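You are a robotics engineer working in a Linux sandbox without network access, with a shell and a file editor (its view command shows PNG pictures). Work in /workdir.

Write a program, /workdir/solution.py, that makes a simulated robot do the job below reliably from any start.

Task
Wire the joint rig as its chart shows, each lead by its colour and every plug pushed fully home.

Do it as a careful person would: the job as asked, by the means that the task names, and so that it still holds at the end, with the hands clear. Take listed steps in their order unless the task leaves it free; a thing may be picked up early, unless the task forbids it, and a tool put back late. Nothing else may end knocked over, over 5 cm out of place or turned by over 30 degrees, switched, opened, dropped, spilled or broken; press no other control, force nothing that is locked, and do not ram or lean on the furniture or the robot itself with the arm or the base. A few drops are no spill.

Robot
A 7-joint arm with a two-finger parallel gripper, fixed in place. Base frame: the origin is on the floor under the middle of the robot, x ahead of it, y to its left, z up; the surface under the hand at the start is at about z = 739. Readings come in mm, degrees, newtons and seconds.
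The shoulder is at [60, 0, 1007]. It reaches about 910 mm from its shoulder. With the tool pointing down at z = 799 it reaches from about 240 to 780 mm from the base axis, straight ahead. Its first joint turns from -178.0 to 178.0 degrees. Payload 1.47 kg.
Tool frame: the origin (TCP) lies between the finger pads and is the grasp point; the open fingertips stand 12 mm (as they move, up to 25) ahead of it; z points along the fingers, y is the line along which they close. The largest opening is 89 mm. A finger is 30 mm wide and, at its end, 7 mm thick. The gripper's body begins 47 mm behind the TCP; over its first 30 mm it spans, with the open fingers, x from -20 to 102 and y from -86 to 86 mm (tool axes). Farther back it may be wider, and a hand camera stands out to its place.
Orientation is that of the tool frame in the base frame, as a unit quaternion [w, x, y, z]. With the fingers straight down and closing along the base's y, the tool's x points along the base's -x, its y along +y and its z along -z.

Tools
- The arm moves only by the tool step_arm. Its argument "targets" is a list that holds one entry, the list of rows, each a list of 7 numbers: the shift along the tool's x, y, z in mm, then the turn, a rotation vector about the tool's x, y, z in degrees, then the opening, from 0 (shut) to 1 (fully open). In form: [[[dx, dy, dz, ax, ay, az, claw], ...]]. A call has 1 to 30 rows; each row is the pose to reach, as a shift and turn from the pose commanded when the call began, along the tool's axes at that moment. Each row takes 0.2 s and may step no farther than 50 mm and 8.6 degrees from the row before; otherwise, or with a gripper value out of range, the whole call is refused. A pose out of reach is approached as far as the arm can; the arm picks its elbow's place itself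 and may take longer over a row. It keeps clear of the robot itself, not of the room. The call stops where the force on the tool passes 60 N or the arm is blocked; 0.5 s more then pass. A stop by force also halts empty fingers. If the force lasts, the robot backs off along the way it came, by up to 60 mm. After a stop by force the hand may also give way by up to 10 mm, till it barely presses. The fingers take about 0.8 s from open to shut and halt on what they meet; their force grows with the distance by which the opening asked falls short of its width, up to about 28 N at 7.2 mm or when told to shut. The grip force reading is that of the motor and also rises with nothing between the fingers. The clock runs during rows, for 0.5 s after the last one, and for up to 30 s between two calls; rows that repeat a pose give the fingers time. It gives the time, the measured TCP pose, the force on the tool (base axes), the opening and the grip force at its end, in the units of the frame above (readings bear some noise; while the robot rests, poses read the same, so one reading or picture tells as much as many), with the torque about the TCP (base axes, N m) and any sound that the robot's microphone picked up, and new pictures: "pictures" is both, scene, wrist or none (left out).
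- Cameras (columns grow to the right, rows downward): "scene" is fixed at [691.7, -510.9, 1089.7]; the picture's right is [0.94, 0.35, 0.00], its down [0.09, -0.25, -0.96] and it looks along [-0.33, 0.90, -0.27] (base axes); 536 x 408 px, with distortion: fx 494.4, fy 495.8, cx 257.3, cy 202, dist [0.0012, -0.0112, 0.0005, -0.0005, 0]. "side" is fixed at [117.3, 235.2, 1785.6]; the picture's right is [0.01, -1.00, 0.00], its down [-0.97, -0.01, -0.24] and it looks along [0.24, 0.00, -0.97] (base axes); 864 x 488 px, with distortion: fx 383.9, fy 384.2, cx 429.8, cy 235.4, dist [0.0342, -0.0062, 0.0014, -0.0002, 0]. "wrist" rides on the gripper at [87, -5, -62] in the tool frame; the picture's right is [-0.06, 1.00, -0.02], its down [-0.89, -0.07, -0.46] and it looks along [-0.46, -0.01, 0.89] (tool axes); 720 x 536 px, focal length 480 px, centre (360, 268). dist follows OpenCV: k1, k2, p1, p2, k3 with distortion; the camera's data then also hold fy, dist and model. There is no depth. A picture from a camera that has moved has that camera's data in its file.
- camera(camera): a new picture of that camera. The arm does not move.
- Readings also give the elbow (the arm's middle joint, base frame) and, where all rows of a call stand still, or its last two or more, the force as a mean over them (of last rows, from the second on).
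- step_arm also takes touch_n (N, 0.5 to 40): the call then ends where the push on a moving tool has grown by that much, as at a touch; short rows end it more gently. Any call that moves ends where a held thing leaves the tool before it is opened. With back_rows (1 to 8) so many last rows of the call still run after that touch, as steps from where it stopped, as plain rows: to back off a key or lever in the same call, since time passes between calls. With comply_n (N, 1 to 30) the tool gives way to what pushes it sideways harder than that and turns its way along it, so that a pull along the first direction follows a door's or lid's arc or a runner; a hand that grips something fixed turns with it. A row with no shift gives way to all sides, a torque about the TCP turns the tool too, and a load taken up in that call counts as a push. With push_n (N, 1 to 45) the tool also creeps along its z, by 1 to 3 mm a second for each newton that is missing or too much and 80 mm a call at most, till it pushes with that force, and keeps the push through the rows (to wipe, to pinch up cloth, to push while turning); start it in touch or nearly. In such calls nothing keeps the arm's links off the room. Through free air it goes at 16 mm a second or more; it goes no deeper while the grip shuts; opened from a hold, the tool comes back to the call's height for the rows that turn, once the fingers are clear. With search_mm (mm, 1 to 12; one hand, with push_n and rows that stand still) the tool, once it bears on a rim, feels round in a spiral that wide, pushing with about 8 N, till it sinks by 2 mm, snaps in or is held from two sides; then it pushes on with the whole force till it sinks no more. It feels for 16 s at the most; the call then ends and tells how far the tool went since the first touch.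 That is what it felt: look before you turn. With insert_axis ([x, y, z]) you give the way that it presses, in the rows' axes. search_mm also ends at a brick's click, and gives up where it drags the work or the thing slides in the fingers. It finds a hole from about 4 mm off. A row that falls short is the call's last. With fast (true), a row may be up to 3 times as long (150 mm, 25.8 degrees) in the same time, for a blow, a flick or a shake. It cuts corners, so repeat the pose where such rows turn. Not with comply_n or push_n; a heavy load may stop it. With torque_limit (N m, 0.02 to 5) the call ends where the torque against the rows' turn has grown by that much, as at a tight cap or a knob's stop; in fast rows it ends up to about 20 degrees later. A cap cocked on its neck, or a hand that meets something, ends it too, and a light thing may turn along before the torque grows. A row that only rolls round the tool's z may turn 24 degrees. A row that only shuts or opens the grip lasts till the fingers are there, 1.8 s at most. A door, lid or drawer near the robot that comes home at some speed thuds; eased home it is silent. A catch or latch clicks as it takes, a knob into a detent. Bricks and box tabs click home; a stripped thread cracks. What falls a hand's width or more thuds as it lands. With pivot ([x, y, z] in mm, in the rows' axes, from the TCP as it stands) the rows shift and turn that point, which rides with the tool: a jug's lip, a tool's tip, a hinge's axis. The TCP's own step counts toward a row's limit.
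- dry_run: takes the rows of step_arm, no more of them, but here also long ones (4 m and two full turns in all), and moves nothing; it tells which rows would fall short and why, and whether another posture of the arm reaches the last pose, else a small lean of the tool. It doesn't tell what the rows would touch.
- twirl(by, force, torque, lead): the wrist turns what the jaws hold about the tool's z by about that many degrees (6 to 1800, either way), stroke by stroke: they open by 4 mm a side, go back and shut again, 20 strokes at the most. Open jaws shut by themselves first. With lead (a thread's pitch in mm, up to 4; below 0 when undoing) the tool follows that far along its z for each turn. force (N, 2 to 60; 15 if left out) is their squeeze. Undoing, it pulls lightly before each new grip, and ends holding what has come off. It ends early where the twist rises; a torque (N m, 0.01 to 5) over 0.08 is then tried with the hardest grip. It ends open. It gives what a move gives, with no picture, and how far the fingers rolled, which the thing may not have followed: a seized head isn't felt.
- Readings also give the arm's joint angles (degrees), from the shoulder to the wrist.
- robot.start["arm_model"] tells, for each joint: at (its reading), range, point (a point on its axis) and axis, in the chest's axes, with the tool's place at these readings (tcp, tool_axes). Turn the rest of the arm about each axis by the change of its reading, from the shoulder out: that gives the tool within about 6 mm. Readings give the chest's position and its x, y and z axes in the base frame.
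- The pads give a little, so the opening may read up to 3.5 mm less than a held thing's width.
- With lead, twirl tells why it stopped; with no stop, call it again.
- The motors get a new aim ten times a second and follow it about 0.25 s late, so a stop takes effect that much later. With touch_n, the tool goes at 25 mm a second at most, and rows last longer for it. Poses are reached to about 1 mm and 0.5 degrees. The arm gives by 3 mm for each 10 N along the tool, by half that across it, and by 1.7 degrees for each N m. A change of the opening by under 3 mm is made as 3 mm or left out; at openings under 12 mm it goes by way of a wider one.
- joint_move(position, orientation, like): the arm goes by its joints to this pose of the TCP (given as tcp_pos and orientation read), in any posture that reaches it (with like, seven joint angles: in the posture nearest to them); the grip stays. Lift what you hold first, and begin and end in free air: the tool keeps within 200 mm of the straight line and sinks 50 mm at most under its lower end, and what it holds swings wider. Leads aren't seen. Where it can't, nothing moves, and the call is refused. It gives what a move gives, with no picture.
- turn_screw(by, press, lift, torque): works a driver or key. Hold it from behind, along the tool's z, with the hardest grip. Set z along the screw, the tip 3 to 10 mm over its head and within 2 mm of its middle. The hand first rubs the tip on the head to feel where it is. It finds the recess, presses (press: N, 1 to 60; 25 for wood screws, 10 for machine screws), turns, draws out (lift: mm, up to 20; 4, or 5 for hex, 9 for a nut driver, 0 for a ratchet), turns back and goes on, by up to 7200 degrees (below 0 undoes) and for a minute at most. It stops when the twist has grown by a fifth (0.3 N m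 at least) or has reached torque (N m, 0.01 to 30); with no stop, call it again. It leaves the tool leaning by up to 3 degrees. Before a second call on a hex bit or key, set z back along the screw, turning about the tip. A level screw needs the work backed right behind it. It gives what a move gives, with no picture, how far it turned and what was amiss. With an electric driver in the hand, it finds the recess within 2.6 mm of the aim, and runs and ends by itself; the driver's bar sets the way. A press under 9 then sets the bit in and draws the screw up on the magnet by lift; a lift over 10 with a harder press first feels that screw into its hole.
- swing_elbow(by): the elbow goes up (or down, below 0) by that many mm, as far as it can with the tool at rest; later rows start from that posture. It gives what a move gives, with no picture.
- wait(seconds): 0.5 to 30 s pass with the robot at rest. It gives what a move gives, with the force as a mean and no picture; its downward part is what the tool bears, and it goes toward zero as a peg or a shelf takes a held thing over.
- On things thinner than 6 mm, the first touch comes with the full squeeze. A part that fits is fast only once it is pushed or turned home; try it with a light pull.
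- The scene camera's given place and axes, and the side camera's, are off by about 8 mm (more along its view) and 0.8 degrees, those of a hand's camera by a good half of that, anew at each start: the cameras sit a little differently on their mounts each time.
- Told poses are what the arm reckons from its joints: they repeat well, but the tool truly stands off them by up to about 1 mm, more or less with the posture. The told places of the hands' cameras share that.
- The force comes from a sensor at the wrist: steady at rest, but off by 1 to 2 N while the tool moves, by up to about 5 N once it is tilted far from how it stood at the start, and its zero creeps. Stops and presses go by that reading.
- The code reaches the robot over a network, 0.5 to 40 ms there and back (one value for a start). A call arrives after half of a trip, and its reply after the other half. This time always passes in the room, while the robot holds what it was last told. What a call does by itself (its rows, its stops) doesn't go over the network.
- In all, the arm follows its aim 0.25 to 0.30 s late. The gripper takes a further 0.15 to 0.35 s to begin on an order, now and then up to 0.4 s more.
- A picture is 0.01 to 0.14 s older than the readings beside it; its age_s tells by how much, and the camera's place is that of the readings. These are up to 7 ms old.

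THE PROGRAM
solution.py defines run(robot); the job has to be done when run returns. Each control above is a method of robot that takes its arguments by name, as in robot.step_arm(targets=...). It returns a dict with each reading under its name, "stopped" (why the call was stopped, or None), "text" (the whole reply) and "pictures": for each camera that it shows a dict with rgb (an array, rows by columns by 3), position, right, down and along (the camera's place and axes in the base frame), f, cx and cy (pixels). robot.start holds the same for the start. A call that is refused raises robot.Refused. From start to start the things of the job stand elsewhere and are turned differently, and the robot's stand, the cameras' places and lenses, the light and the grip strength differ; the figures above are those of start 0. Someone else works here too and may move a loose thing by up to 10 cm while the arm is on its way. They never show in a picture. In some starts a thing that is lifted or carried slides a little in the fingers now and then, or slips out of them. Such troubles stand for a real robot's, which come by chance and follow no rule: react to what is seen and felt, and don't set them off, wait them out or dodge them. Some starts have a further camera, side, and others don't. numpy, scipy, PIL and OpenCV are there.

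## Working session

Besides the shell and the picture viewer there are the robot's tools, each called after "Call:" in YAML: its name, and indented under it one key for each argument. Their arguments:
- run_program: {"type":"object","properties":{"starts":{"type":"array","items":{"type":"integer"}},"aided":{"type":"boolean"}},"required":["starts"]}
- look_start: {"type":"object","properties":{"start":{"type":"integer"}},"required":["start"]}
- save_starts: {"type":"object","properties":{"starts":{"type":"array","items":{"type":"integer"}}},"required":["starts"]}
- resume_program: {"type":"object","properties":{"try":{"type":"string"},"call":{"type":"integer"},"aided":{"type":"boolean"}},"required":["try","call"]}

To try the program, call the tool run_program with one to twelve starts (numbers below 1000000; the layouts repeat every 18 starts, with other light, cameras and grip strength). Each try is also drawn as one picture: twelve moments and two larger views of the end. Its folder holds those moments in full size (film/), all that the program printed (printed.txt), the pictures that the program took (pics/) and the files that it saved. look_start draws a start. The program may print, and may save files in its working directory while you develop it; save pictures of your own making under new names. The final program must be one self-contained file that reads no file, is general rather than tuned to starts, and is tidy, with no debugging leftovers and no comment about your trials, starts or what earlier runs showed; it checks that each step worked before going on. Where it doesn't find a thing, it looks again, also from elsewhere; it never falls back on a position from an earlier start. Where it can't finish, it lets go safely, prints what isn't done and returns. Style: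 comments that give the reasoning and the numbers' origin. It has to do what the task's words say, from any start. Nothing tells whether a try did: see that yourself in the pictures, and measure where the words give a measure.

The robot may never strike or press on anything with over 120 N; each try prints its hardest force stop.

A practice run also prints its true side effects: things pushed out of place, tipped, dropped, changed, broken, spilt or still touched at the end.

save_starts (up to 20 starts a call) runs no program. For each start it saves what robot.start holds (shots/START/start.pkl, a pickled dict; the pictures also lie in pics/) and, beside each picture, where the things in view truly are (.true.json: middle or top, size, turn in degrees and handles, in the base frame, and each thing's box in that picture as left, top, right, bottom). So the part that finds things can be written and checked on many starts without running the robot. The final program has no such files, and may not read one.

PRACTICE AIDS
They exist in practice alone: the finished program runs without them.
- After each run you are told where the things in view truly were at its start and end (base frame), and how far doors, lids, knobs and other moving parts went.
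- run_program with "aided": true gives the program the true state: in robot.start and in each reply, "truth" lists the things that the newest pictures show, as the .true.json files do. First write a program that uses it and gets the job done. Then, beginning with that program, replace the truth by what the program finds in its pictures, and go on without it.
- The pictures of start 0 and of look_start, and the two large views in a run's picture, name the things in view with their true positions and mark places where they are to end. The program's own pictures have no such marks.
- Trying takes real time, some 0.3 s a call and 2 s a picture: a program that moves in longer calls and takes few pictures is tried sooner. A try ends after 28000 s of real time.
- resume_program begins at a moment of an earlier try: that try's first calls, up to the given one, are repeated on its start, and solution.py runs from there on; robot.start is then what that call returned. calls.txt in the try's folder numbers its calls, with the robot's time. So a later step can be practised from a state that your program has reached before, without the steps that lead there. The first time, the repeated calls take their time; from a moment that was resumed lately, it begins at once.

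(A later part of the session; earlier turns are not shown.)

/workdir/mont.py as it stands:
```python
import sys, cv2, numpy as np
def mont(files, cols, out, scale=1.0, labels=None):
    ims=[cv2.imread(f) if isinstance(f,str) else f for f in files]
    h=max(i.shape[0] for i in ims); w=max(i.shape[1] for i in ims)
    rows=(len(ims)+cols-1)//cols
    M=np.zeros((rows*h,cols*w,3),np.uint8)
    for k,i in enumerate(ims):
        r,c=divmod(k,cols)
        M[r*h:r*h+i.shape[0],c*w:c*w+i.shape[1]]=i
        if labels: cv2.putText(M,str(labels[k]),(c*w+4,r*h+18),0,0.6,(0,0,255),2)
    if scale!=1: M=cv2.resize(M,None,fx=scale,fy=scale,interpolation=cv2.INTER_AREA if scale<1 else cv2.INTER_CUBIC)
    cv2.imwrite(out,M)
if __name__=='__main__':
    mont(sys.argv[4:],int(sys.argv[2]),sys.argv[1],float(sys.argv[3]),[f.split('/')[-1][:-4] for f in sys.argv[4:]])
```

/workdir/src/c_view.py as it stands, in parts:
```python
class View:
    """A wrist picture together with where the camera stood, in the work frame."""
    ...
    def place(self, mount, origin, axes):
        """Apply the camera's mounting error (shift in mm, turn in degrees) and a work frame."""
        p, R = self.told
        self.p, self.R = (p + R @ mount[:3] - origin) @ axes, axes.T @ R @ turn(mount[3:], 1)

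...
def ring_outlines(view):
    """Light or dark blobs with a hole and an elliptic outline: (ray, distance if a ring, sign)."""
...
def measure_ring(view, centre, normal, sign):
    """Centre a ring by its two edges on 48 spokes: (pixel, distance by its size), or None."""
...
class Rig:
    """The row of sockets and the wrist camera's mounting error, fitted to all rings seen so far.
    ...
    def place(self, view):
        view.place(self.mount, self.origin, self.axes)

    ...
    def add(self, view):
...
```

View /workdir/v/a.png

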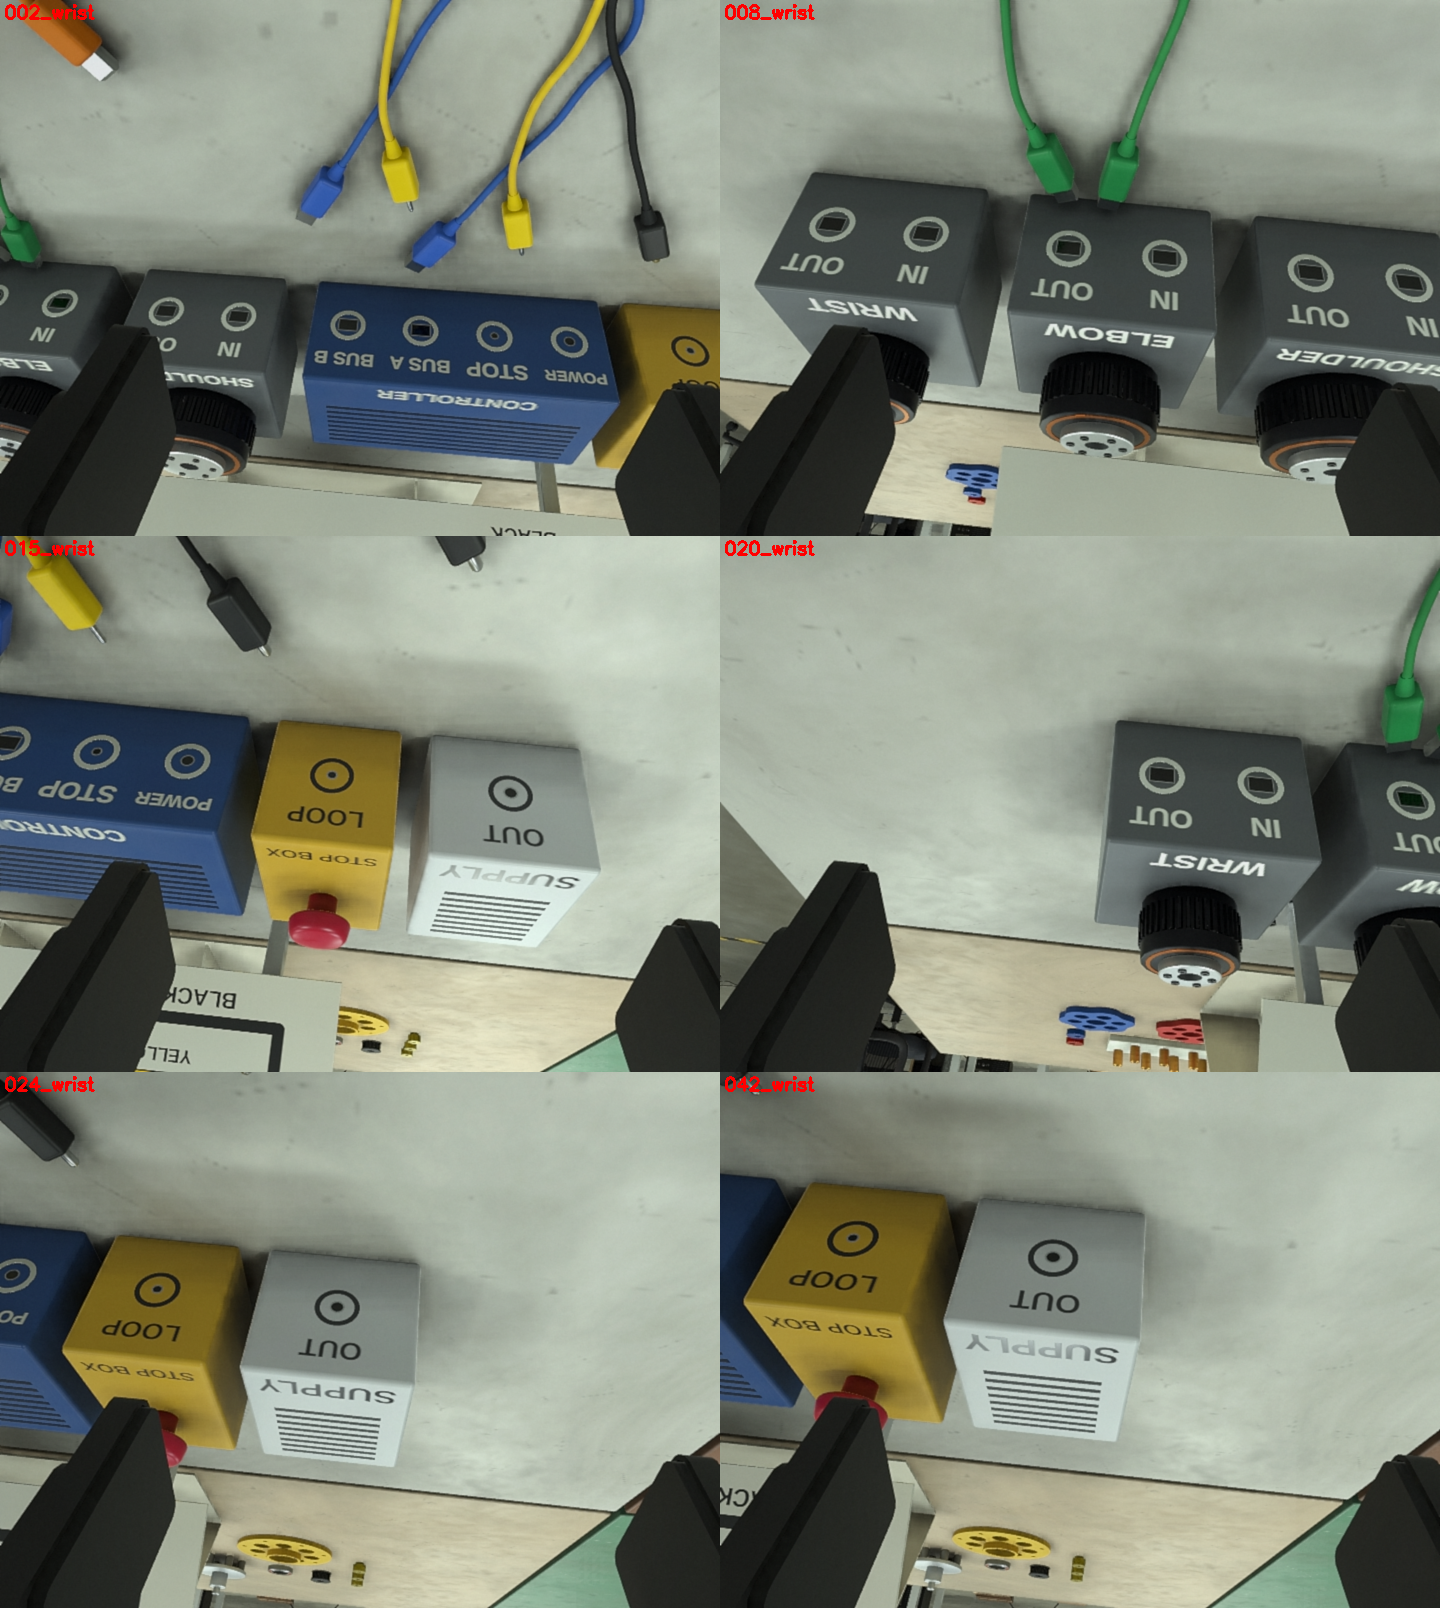

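```bash
cd /workdir && cat > kit.py <<'EOF'
import pickle, cv2, numpy as np, glob, os
np.set_printoptions(precision=2, suppress=True, linewidth=200)
def build(*parts):
    g = {'__name__': 'kit'}
    src = ''.join(open(p).read() for p in (parts or sorted(glob.glob('/workdir/src/[a-y]_*.py'))))
    open('/tmp/built.py','w').write(src)
    exec(compile(src, '/tmp/built.py', 'exec'), g)
    return g
def load(run):
    return pickle.load(open(f'/workdir/runs/{run}/log.pkl', 'rb'))
def pic(reply):
    p = dict(reply['pictures']['wrist']); p['rgb'] = cv2.imdecode(np.frombuffer(p['rgb'], np.uint8), cv2.IMREAD_UNCHANGED); return p
def shots(log):
    """(index, picture, reply, tag)"""
    out = []
    for i, (n, kw, r) in enumerate(log):
        if n != 'note' and r.get('pictures', {}).get('wrist'):
            tag = log[i + 1][1] if i + 1 < len(log) and log[i + 1][0] == 'note' else None
            out.append((i, pic(r), r, tag))
    return out
def notes(log, tag):
    return [d for n, t, d in log if n == 'note' and t == tag]
EOF
cat > t1.py <<'EOF'
from kit import *
globals().update(build())
log = load('010_start5'); S = shots(log)
rig = Rig()
for i,p,r,t in S[1:6]:
    rig.add(View(p))
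print(np.array(sorted(rig.marks))-min(rig.marks))
for i,p,r,t in S[1:4]:
    v = View(p); rig.place(v)
    for ray,d,sign in ring_outlines(v):
        at = v.p - ray*v.p[1]/ray[1]
        if abs(at[2]-40)<25: print(i, at-[min(rig.marks),0,0], round(d), round(np.linalg.norm(at-v.p)), sign, measure_ring(v, at, Y, sign))
EOF
python3 t1.py
```

```text
[  0.    99.7  181.53 233.43 418.34 472.15 552.85 606.66 687.57 741.52]
2 [99.94  0.   39.97] 625 449 1 None
2 [181.75  -0.    40.04] 411 418 1 (array([568.93, 341.3 ]), np.float64(420.89679326362284))
2 [233.66   0.    40.2 ] 400 405 1 (array([493.99, 335.6 ]), np.float64(408.3043002858096))
2 [285.55   0.    40.19] 392 399 1 (array([420.21, 329.99]), np.float64(400.95738388810565))
2 [337.52   0.    40.36] 393 400 1 (array([347.66, 324.54]), np.float64(401.4998637844877))
2 [417.46   0.    40.26] 409 414 1 (array([238.3 , 316.15]), np.float64(416.3848539386843))
2 [471.53   0.    40.32] 424 431 1 (array([165.87, 310.6 ]), np.float64(432.56021947184666))
2 [552.36   0.    40.34] 466 468 1 (array([ 59.54, 302.62]), np.float64(472.45424239258233))
2 [99.79  0.   40.02] 464 449 -1 (array([689.66, 350.42]), np.float64(452.722561120611))
2 [181.7    0.    40.01] 627 418 -1 None
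2 [233.62   0.    40.15] 602 405 -1 None
2 [417.58   0.    39.98] 580 414 -1 None
7 [418.6    0.    40.38] 356 354 1 (array([688.66, 282.19]), np.float64(357.7293468463273))
7 [472.21   0.    40.48] 331 332 1 (array([590.2 , 272.22]), np.float64(334.36191798560094))
7 [552.94   0.    40.44] 312 312 1 (array([444.2 , 257.41]), np.float64(314.4576871976286))
7 [606.87   0.    40.3 ] 311 311 1 (array([348.17, 247.71]), np.float64(312.5636969234332))
7 [687.86   0.    40.33] 325 325 1 (array([205.79, 233.26]), np.float64(328.07826544641597))
7 [741.72   0.    40.28] 345 345 1 (array([112.09, 223.73]), np.float64(348.04375795406526))
13 [ 0.23  0.   40.07] 441 318 1 None
13 [ 0.22 -0.   40.47] 262 318 1 None
13 [99.77  0.   40.1 ] 425 310 1 None
13 [99.74  0.   40.45] 259 310 1 None
13 [181.4  -0.   40.2] 325 327 1 (array([187.18, 224.48]), np.float64(330.30628518999976))
13 [233.29   0.    40.18] 346 348 1 (array([ 96.48, 215.4 ]), np.float64(350.3114483734737))
13 [ 0.17  0.   40.25] 330 318 -1 (array([510.04, 256.7 ]), np.float64(321.7782411550641))
13 [99.77  0.   40.12] 322 310 -1 (array([331.59, 238.85]), np.float64(313.4070539294959))
13 [181.49  -0.    40.26] 476 327 -1 None
13 [233.35   0.    40.12] 503 348 -1 None
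13 [181.44  -0.    40.39] 295 327 -1 None
```

```bash
cd /workdir && cat > t2.py <<'EOF'
from kit import *
log = load('010_start5')
m = log[0][2]['arm_model']
for k,v in m.items(): print(k, np.array(v))
print(log[0][2]['text'][:1500])
EOF
python3 t2.py
```

```text
at [  58.74  -25.8     0.97  121.75    0.46   84.12 -120.41]
range [[-175.  175.]
 [-116.  118.]
 [-175.  175.]
 [  -3.  181.]
 [-175.  175.]
 [ -95.  178.]
 [-175.  175.]]
point [[  60.     0.     0. ]
 [  60.     0.     0. ]
 [  -6.2 -109.   263.8]
 [  17.6  -68.2  286.6]
 [ 193.7  232.8  328.2]
 [ 193.7  232.8  328.2]
 [ 232.1  298.2  231.1]]
axis [[ 0.    0.    1.  ]
 [-0.85  0.52  0.  ]
 [-0.23 -0.37  0.9 ]
 [-0.86  0.51 -0.01]
 [ 0.5   0.86 -0.1 ]
 [-0.86  0.51  0.  ]
 [-0.   -0.   -1.  ]]
slides [False False False False False False False]
tcp [232.  298.1  81.3]
tool_axes [[-1.  0.  0.]
 [ 0.  1. -0.]
 [-0. -0. -1.]]
time: 0.0
tcp_pos: [232.4, 298.1, 1088.5]
orientation: [-0.001, 0.0, 1.0, 0.0]
contact_force: [0.0, 0.0, 0.0]
wrist_torque: [0.0, 0.0, 0.0]
gripper_width: 88.8
grasp_force: 0.1
joint angles: [58.7, -25.8, 1.0, 121.7, 0.5, 84.1, -120.4]
elbow: [17.9, -67.9, 1294.1]
chest position: [-0.0, 0.1, 1007.0]
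chest axes: [[1.0, -0.0003, 0.0], [0.0003, 1.0, 0.0], [0.0, 0.0, 1.0]]
```

```bash
cd /workdir && cat > t3.py <<'EOF'
from kit import *
from scipy.spatial.transform import Rotation
for d in sorted(glob.glob('shots/*'), key=lambda s:int(s.split('/')[1])):
    s = pickle.load(open(d+'/start.pkl','rb'))
    R = Rotation.from_quat(np.roll(s['orientation'],-1)).as_matrix(); p=np.array(s['tcp_pos']); w=s['pictures']['wrist']
    a = np.array(w['along'])@R
    print(d[6:], p.round(), (np.array(w['position'])-p)@R, a, 'slant %.0f'%np.degrees(np.arctan2(-a[0],a[2])), np.array(w['right'])@R, round(w['f']), w['rgb'].shape, list(s['pictures']), np.array(s['chest position']))
EOF
python3 t3.py; python3 mont.py v/a.png 6 0.4 $(ls -d shots/* | sort -t/ -k2 -n | sed 's#$#/pics/000_wrist.png#')
```

```text
0 [ 383.   37. 1059.] [ 86.39  -5.63 -62.67] [-0.46 -0.01  0.89] slant 27 [-0.06  1.   -0.02] 480 (536, 720, 3) ['scene', 'wrist', 'side'] [   0.     0.1 1006.9]
1 [ 346.  117. 1110.] [ 89.2   5.6 -63.8] [-0.54 -0.02  0.84] slant 33 [-0.05  1.   -0.01] 518 (536, 720, 3) ['scene', 'wrist', 'side'] [   0.3    0.1 1007. ]
2 [  81.  394. 1037.] [ 92.     0.72 -63.5 ] [-0.48  0.06  0.87] slant 29 [ 0.07  1.   -0.03] 484 (536, 720, 3) ['scene', 'wrist', 'side'] [  -0.    -0.1 1006.9]
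3 [ 347.  406. 1106.] [ 92.6  -2.  -63.8] [-0.51 -0.07  0.86] slant 31 [-0.08  1.    0.03] 464 (536, 720, 3) ['scene', 'wrist', 'side'] [   0.1    0.  1006.9]
4 [ 362.  149. 1020.] [ 89.39  -6.08 -63.9 ] [-0.47 -0.05  0.88] slant 28 [-0.1   0.99  0.01] 494 (536, 720, 3) ['scene', 'wrist', 'side'] [   0.     0.1 1007. ]
5 [ 232.  298. 1088.] [ 83.42  -4.1  -61.03] [-0.58 -0.03  0.82] slant 35 [0.06 0.99 0.08] 554 (536, 720, 3) ['scene', 'wrist', 'side'] [  -0.     0.1 1007. ]
6 [ 463.   58. 1080.] [ 86.8  -5.9 -61. ] [-0.58 -0.05  0.81] slant 36 [-0.08  1.    0.01] 442 (536, 720, 3) ['scene', 'wrist', 'side'] [   0.2    0.1 1007.1]
7 [ 427.  321. 1067.] [ 89.   -1.3 -66.1] [-0.48 -0.02  0.88] slant 29 [-0.06  1.   -0.  ] 472 (536, 720, 3) ['scene', 'wrist', 'side'] [   0.     0.2 1007.2]
8 [  69.  386. 1119.] [ 85.6  -4.7 -60. ] [-0.52  0.03  0.85] slant 31 [-0.04  1.   -0.06] 526 (536, 720, 3) ['scene', 'wrist', 'side'] [  -0.    -0.2 1006.8]
9 [ 387.   51. 1053.] [ 85.38  -3.3  -61.57] [-0.44  0.05  0.89] slant 26 [-0.07  0.99 -0.09] 442 (536, 720, 3) ['scene', 'wrist', 'side'] [   0.1    0.1 1006.9]
10 [ 417.  333. 1031.] [ 92.8  -4.7 -62.5] [-0.55  0.02  0.84] slant 33 [ 0.03  1.   -0.  ] 560 (536, 720, 3) ['scene', 'wrist', 'side'] [  -0.     0.1 1007.1]
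11 [ 475.   49. 1039.] [ 88.9   5.3 -63.1] [-0.47 -0.06  0.88] slant 28 [0.02 1.   0.08] 487 (536, 720, 3) ['scene', 'wrist', 'side'] [   0.1   -0.2 1006.9]
12 [ 199.  478. 1088.] [ 85.7  -2.7 -64.1] [-0.55  0.03  0.83] slant 34 [-0.02  1.   -0.04] 492 (536, 720, 3) ['scene', 'wrist', 'side'] [  -0.     0.1 1006.9]
13 [ 124.  482. 1081.] [ 89.33   5.07 -63.33] [-0.58 -0.02  0.81] slant 36 [-0.    1.    0.02] 446 (536, 720, 3) ['scene', 'wrist', 'side'] [  -0.    0. 1007.]
14 [ 457.   -7. 1074.] [ 93.02   3.54 -61.53] [-0.44 -0.03  0.9 ] slant 26 [0.   1.   0.04] 493 (536, 720, 3) ['scene', 'wrist', 'side'] [   0.1    0.1 1007.1]
15 [ 108.  345. 1071.] [ 93.9   4.5 -66.4] [-0.53  0.06  0.85] slant 32 [-0.04  0.99 -0.09] 534 (536, 720, 3) ['scene', 'wrist', 'side'] [  -0.     0.1 1006.9]
16 [ 399.   62. 1067.] [ 91.3  -3.4 -66.3] [-0.48  0.06  0.88] slant 29 [ 0.04  1.   -0.04] 511 (536, 720, 3) ['scene', 'wrist', 'side'] [  -0.1    0.2 1006.9]
17 [  86.  370. 1026.] [ 89.    5.9 -64.2] [-0.5   0.01  0.86] slant 30 [0.05 1.   0.02] 448 (536, 720, 3) ['scene', 'wrist', 'side'] [   0.    -0.  1007.2]
18 [ 413.  285. 1044.] [ 86.21  -2.63 -65.2 ] [-0.57 -0.06  0.82] slant 35 [0.02 1.   0.09] 524 (536, 720, 3) ['scene', 'wrist', 'side'] [  -0.   -0. 1007.]
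19 [ 420.  179. 1063.] [ 90.3  -6.7 -61.5] [-0.56 -0.02  0.83] slant 34 [-0.04  1.   -0.  ] 490 (536, 720, 3) ['scene', 'wrist', 'side'] [   0.1    0.  1006.9]
20 [ 255.  420. 1040.] [ 88.3    5.33 -65.89] [-0.59 -0.01  0.81] slant 36 [0.07 1.   0.06] 500 (536, 720, 3) ['scene', 'wrist', 'side'] [  -0.     0.  1007.1]
21 [ 414.  206. 1044.] [ 93.7  -4.9 -64.7] [-0.45  0.06  0.89] slant 27 [ 0.01  1.   -0.06] 510 (536, 720, 3) ['scene', 'wrist', 'side'] [   0.1   -0.1 1007.1]
22 [ 151.  384. 1087.] [ 82.1  -5.6 -60.1] [-0.56  0.05  0.83] slant 34 [ 0.06  1.   -0.03] 443 (536, 720, 3) ['scene', 'wrist', 'side'] [   0.1    0.1 1006.9]
23 [ 391.   18. 1110.] [ 91.47  -0.18 -63.88] [-0.57 -0.06  0.82] slant 34 [-0.09  1.    0.02] 510 (536, 720, 3) ['scene', 'wrist', 'side'] [   0.1    0.1 1007. ]
38 [ 394.  359. 1101.] [ 92.6   -4.23 -64.49] [-0.58 -0.02  0.81] slant 36 [0.07 0.99 0.08] 516 (536, 720, 3) ['scene', 'wrist', 'side'] [  -0.1    0.1 1007. ]
56 [ 406.  205. 1073.] [ 92.8    0.48 -64.9 ] [-0.48 -0.05  0.87] slant 29 [0.03 1.   0.08] 544 (536, 720, 3) ['scene', 'wrist', 'side'] [   0.1    0.  1007.1]
74 [ 233.  350. 1098.] [ 89.1  -5.6 -60.9] [-0.57  0.05  0.82] slant 35 [-0.03  1.   -0.08] 521 (536, 720, 3) ['scene', 'wrist', 'side'] [  -0.1    0.1 1007. ]
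1001 [ 373.  119. 1069.] [ 91.1  -1.4 -62.9] [-0.58 -0.01  0.82] slant 35 [0.   1.   0.02] 520 (536, 720, 3) ['scene', 'wrist', 'side'] [  -0.    -0.1 1007.1]
2002 [ 389.   46. 1054.] [ 85.2   -2.47 -60.9 ] [-0.5   0.01  0.87] slant 30 [ 0.    1.   -0.01] 526 (536, 720, 3) ['scene', 'wrist', 'side'] [   0.   -0. 1007.]
3003 [ -58.  451. 1043.] [ 95.2   -0.12 -66.6 ] [-0.45 -0.06  0.89] slant 27 [-0.12  0.99  0.01] 484 (536, 720, 3) ['scene', 'wrist', 'side'] [  -0.1    0.2 1006.8]
4004 [ 213.  404. 1055.] [ 91.06   2.94 -62.59] [-0.51  0.02  0.86] slant 30 [-0.    1.   -0.02] 478 (536, 720, 3) ['scene', 'wrist', 'side'] [   0.2    0.1 1007. ]
50005 [ 278.  273. 1044.] [ 87.7   -5.77 -66.41] [-0.51  0.05  0.86] slant 31 [-0.04  1.   -0.08] 452 (536, 720, 3) ['scene', 'wrist', 'side'] [   0.1    0.  1006.8]
60006 [ 340.  134. 1032.] [ 88.48   1.07 -63.58] [-0.45 -0.01  0.89] slant 27 [-0.04  1.   -0.01] 547 (536, 720, 3) ['scene', 'wrist', 'side'] [   0.    -0.1 1007.2]
700007 [ 431.   60. 1104.] [ 94.69  -4.06 -66.51] [-0.49 -0.01  0.87] slant 29 [0.01 1.   0.01] 463 (536, 720, 3) ['scene', 'wrist', 'side'] [   0.1   -0.  1006.8]
800008 [ 412.   44. 1030.] [ 87.24  -5.86 -63.56] [-0.5   0.01  0.87] slant 30 [0.08 1.   0.04] 463 (536, 720, 3) ['scene', 'wrist', 'side'] [   0.1   -0.1 1006.9]
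900009 [ 466.  261. 1104.] [ 89.4  -1.8 -66. ] [-0.52 -0.06  0.85] slant 31 [0.01 1.   0.07] 551 (536, 720, 3) ['scene', 'wrist', 'side'] [   0.2    0.1 1007. ]
```

View /workdir/v/a.png

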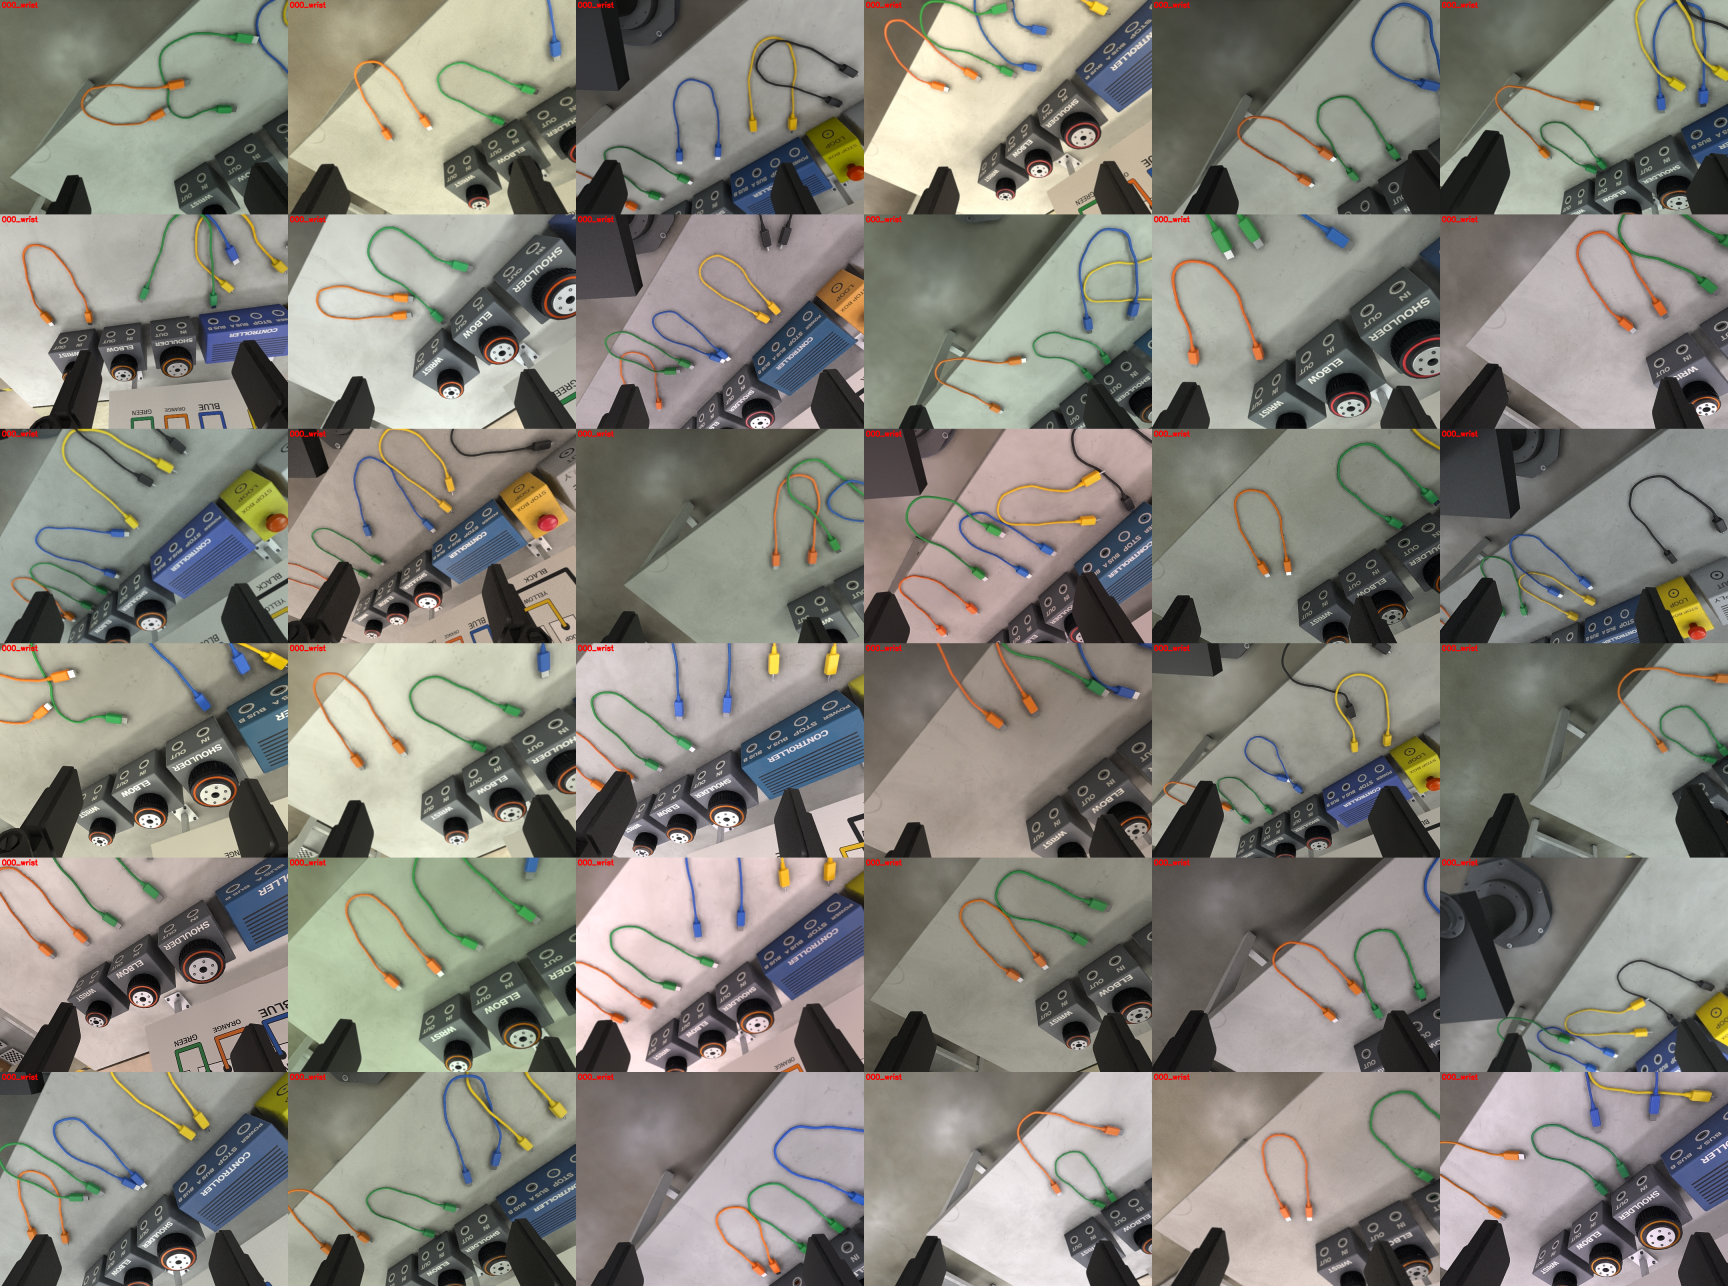

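```bash
cd /workdir && python3 -c "
import json
d=json.load(open('shots/6/pics/000_side.true.json'))
for t in (d if isinstance(d,list) else d.get('things',d)): print(str(t)[:230])
" | head -12; ls shots/6 shots/6/pics; sed -n 1,40p geo0.py
```

```text
{'name': 'black lead', 'centre': [443.0, 475.0, 746.0], 'corners': [[529.0, 424.0, 751.0], [429.0, 539.0, 745.0], [381.0, 509.0, 745.0], [470.0, 386.0, 751.0]], 'top_z': 752.0, 'box': [189, 370, 293, 486]}
{'name': 'black plug', 'centre': [552.0, 406.0, 751.0], 'size': [16.0, 16.0, 42.0], 'yaw': -127.0, 'tilt': 90, 'foot_top_z': [743.0, 759.0], 'box': [236, 346, 252, 373]}
{'name': 'black plug', 'centre': [483.0, 360.0, 751.0], 'size': [16.0, 16.0, 42.0], 'yaw': -153.0, 'tilt': 90, 'foot_top_z': [743.0, 759.0], 'box': [290, 353, 313, 381]}
{'name': 'yellow lead', 'centre': [470.0, 216.0, 748.0], 'corners': [[558.0, 216.0, 751.0], [518.0, 325.0, 751.0], [406.0, 205.0, 751.0], [447.0, 152.0, 747.0]], 'top_z': 752.0, 'box': [312, 297, 443, 347]}
{'name': 'yellow plug', 'centre': [538.0, 349.0, 751.0], 'size': [16.0, 16.0, 46.0], 'yaw': -40.0, 'tilt': 90, 'foot_top_z': [743.0, 759.0], 'box': [270, 334, 313, 350]}
{'name': 'yellow plug', 'centre': [578.0, 240.0, 751.0], 'size': [16.0, 16.0, 46.0], 'yaw': -40.0, 'tilt': 90, 'foot_top_z': [743.0, 759.0], 'box': [319, 293, 356, 307]}
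{'name': 'blue lead', 'centre': [376.0, 175.0, 748.0], 'corners': [[475.0, 217.0, 751.0], [395.0, 268.0, 751.0], [311.0, 144.0, 743.0], [346.0, 108.0, 745.0]], 'top_z': 753.0, 'box': [391, 319, 515, 365]}
{'name': 'blue plug', 'centre': [411.0, 294.0, 751.0], 'size': [16.0, 16.0, 45.0], 'yaw': -31.0, 'tilt': 90, 'foot_top_z': [743.0, 759.0], 'box': [360, 356, 404, 375]}
{'name': 'blue plug', 'centre': [501.0, 234.0, 751.0], 'size': [16.0, 16.0, 45.0], 'yaw': -57.0, 'tilt': 89, 'foot_top_z': [742.0, 759.0], 'box': [353, 312, 392, 327]}
{'name': 'orange lead', 'centre': [517.0, -187.0, 746.0], 'corners': [[609.0, -120.0, 751.0], [459.0, -158.0, 745.0], [453.0, -217.0, 745.0], [603.0, -245.0, 751.0]], 'top_z': 752.0, 'box': [474, 202, 572, 245]}
{'name': 'orange plug', 'centre': [639.0, -123.0, 751.0], 'size': [16.0, 16.0, 45.0], 'yaw': -95.0, 'tilt': 90, 'foot_top_z': [743.0, 759.0], 'box': [453, 210, 476, 224]}
{'name': 'orange plug', 'centre': [632.0, -236.0, 751.0], 'size': [16.0, 16.0, 45.0], 'yaw': -74.0, 'tilt': 90, 'foot_top_z': [743.0, 759.0], 'box': [492, 195, 518, 207]}
shots/6:
pics
start.pkl

shots/6/pics:
000_scene.json
000_scene.png
000_scene.true.json
000_side.json
000_side.png
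000_side.true.json
000_wrist.json
000_wrist.png
000_wrist.true.json
import pickle, numpy as np
def ray(p,u,v):
    d=p['right']*(u-p['cx'])/p['f']+p['down']*(v-p['cy'])/p.get('fy',p['f'])+p['along']
    return d
def hit(p,u,v,z):
    d=ray(p,u,v); return p['position']+d*(z-p['position'][2])/d[2]
s=pickle.load(open('shots/2/start.pkl','rb'))
p=s['pictures']['side']
a=hit(p,187,675-488,735);b=hit(p,601,675-488,735)
print(a,b,np.linalg.norm(b-a),np.degrees(np.arctan2(*(b-a)[1::-1])))
a=hit(p,38,836-488,735);b=hit(p,770,836-488,735); print('table edge',a,b)
```

```bash
cd /workdir && python3 mont.py v/a.png 6 0.33 $(ls -d shots/* | sort -t/ -k2 -n | sed 's#$#/pics/000_side.png#')
```

```text
(no output)
```

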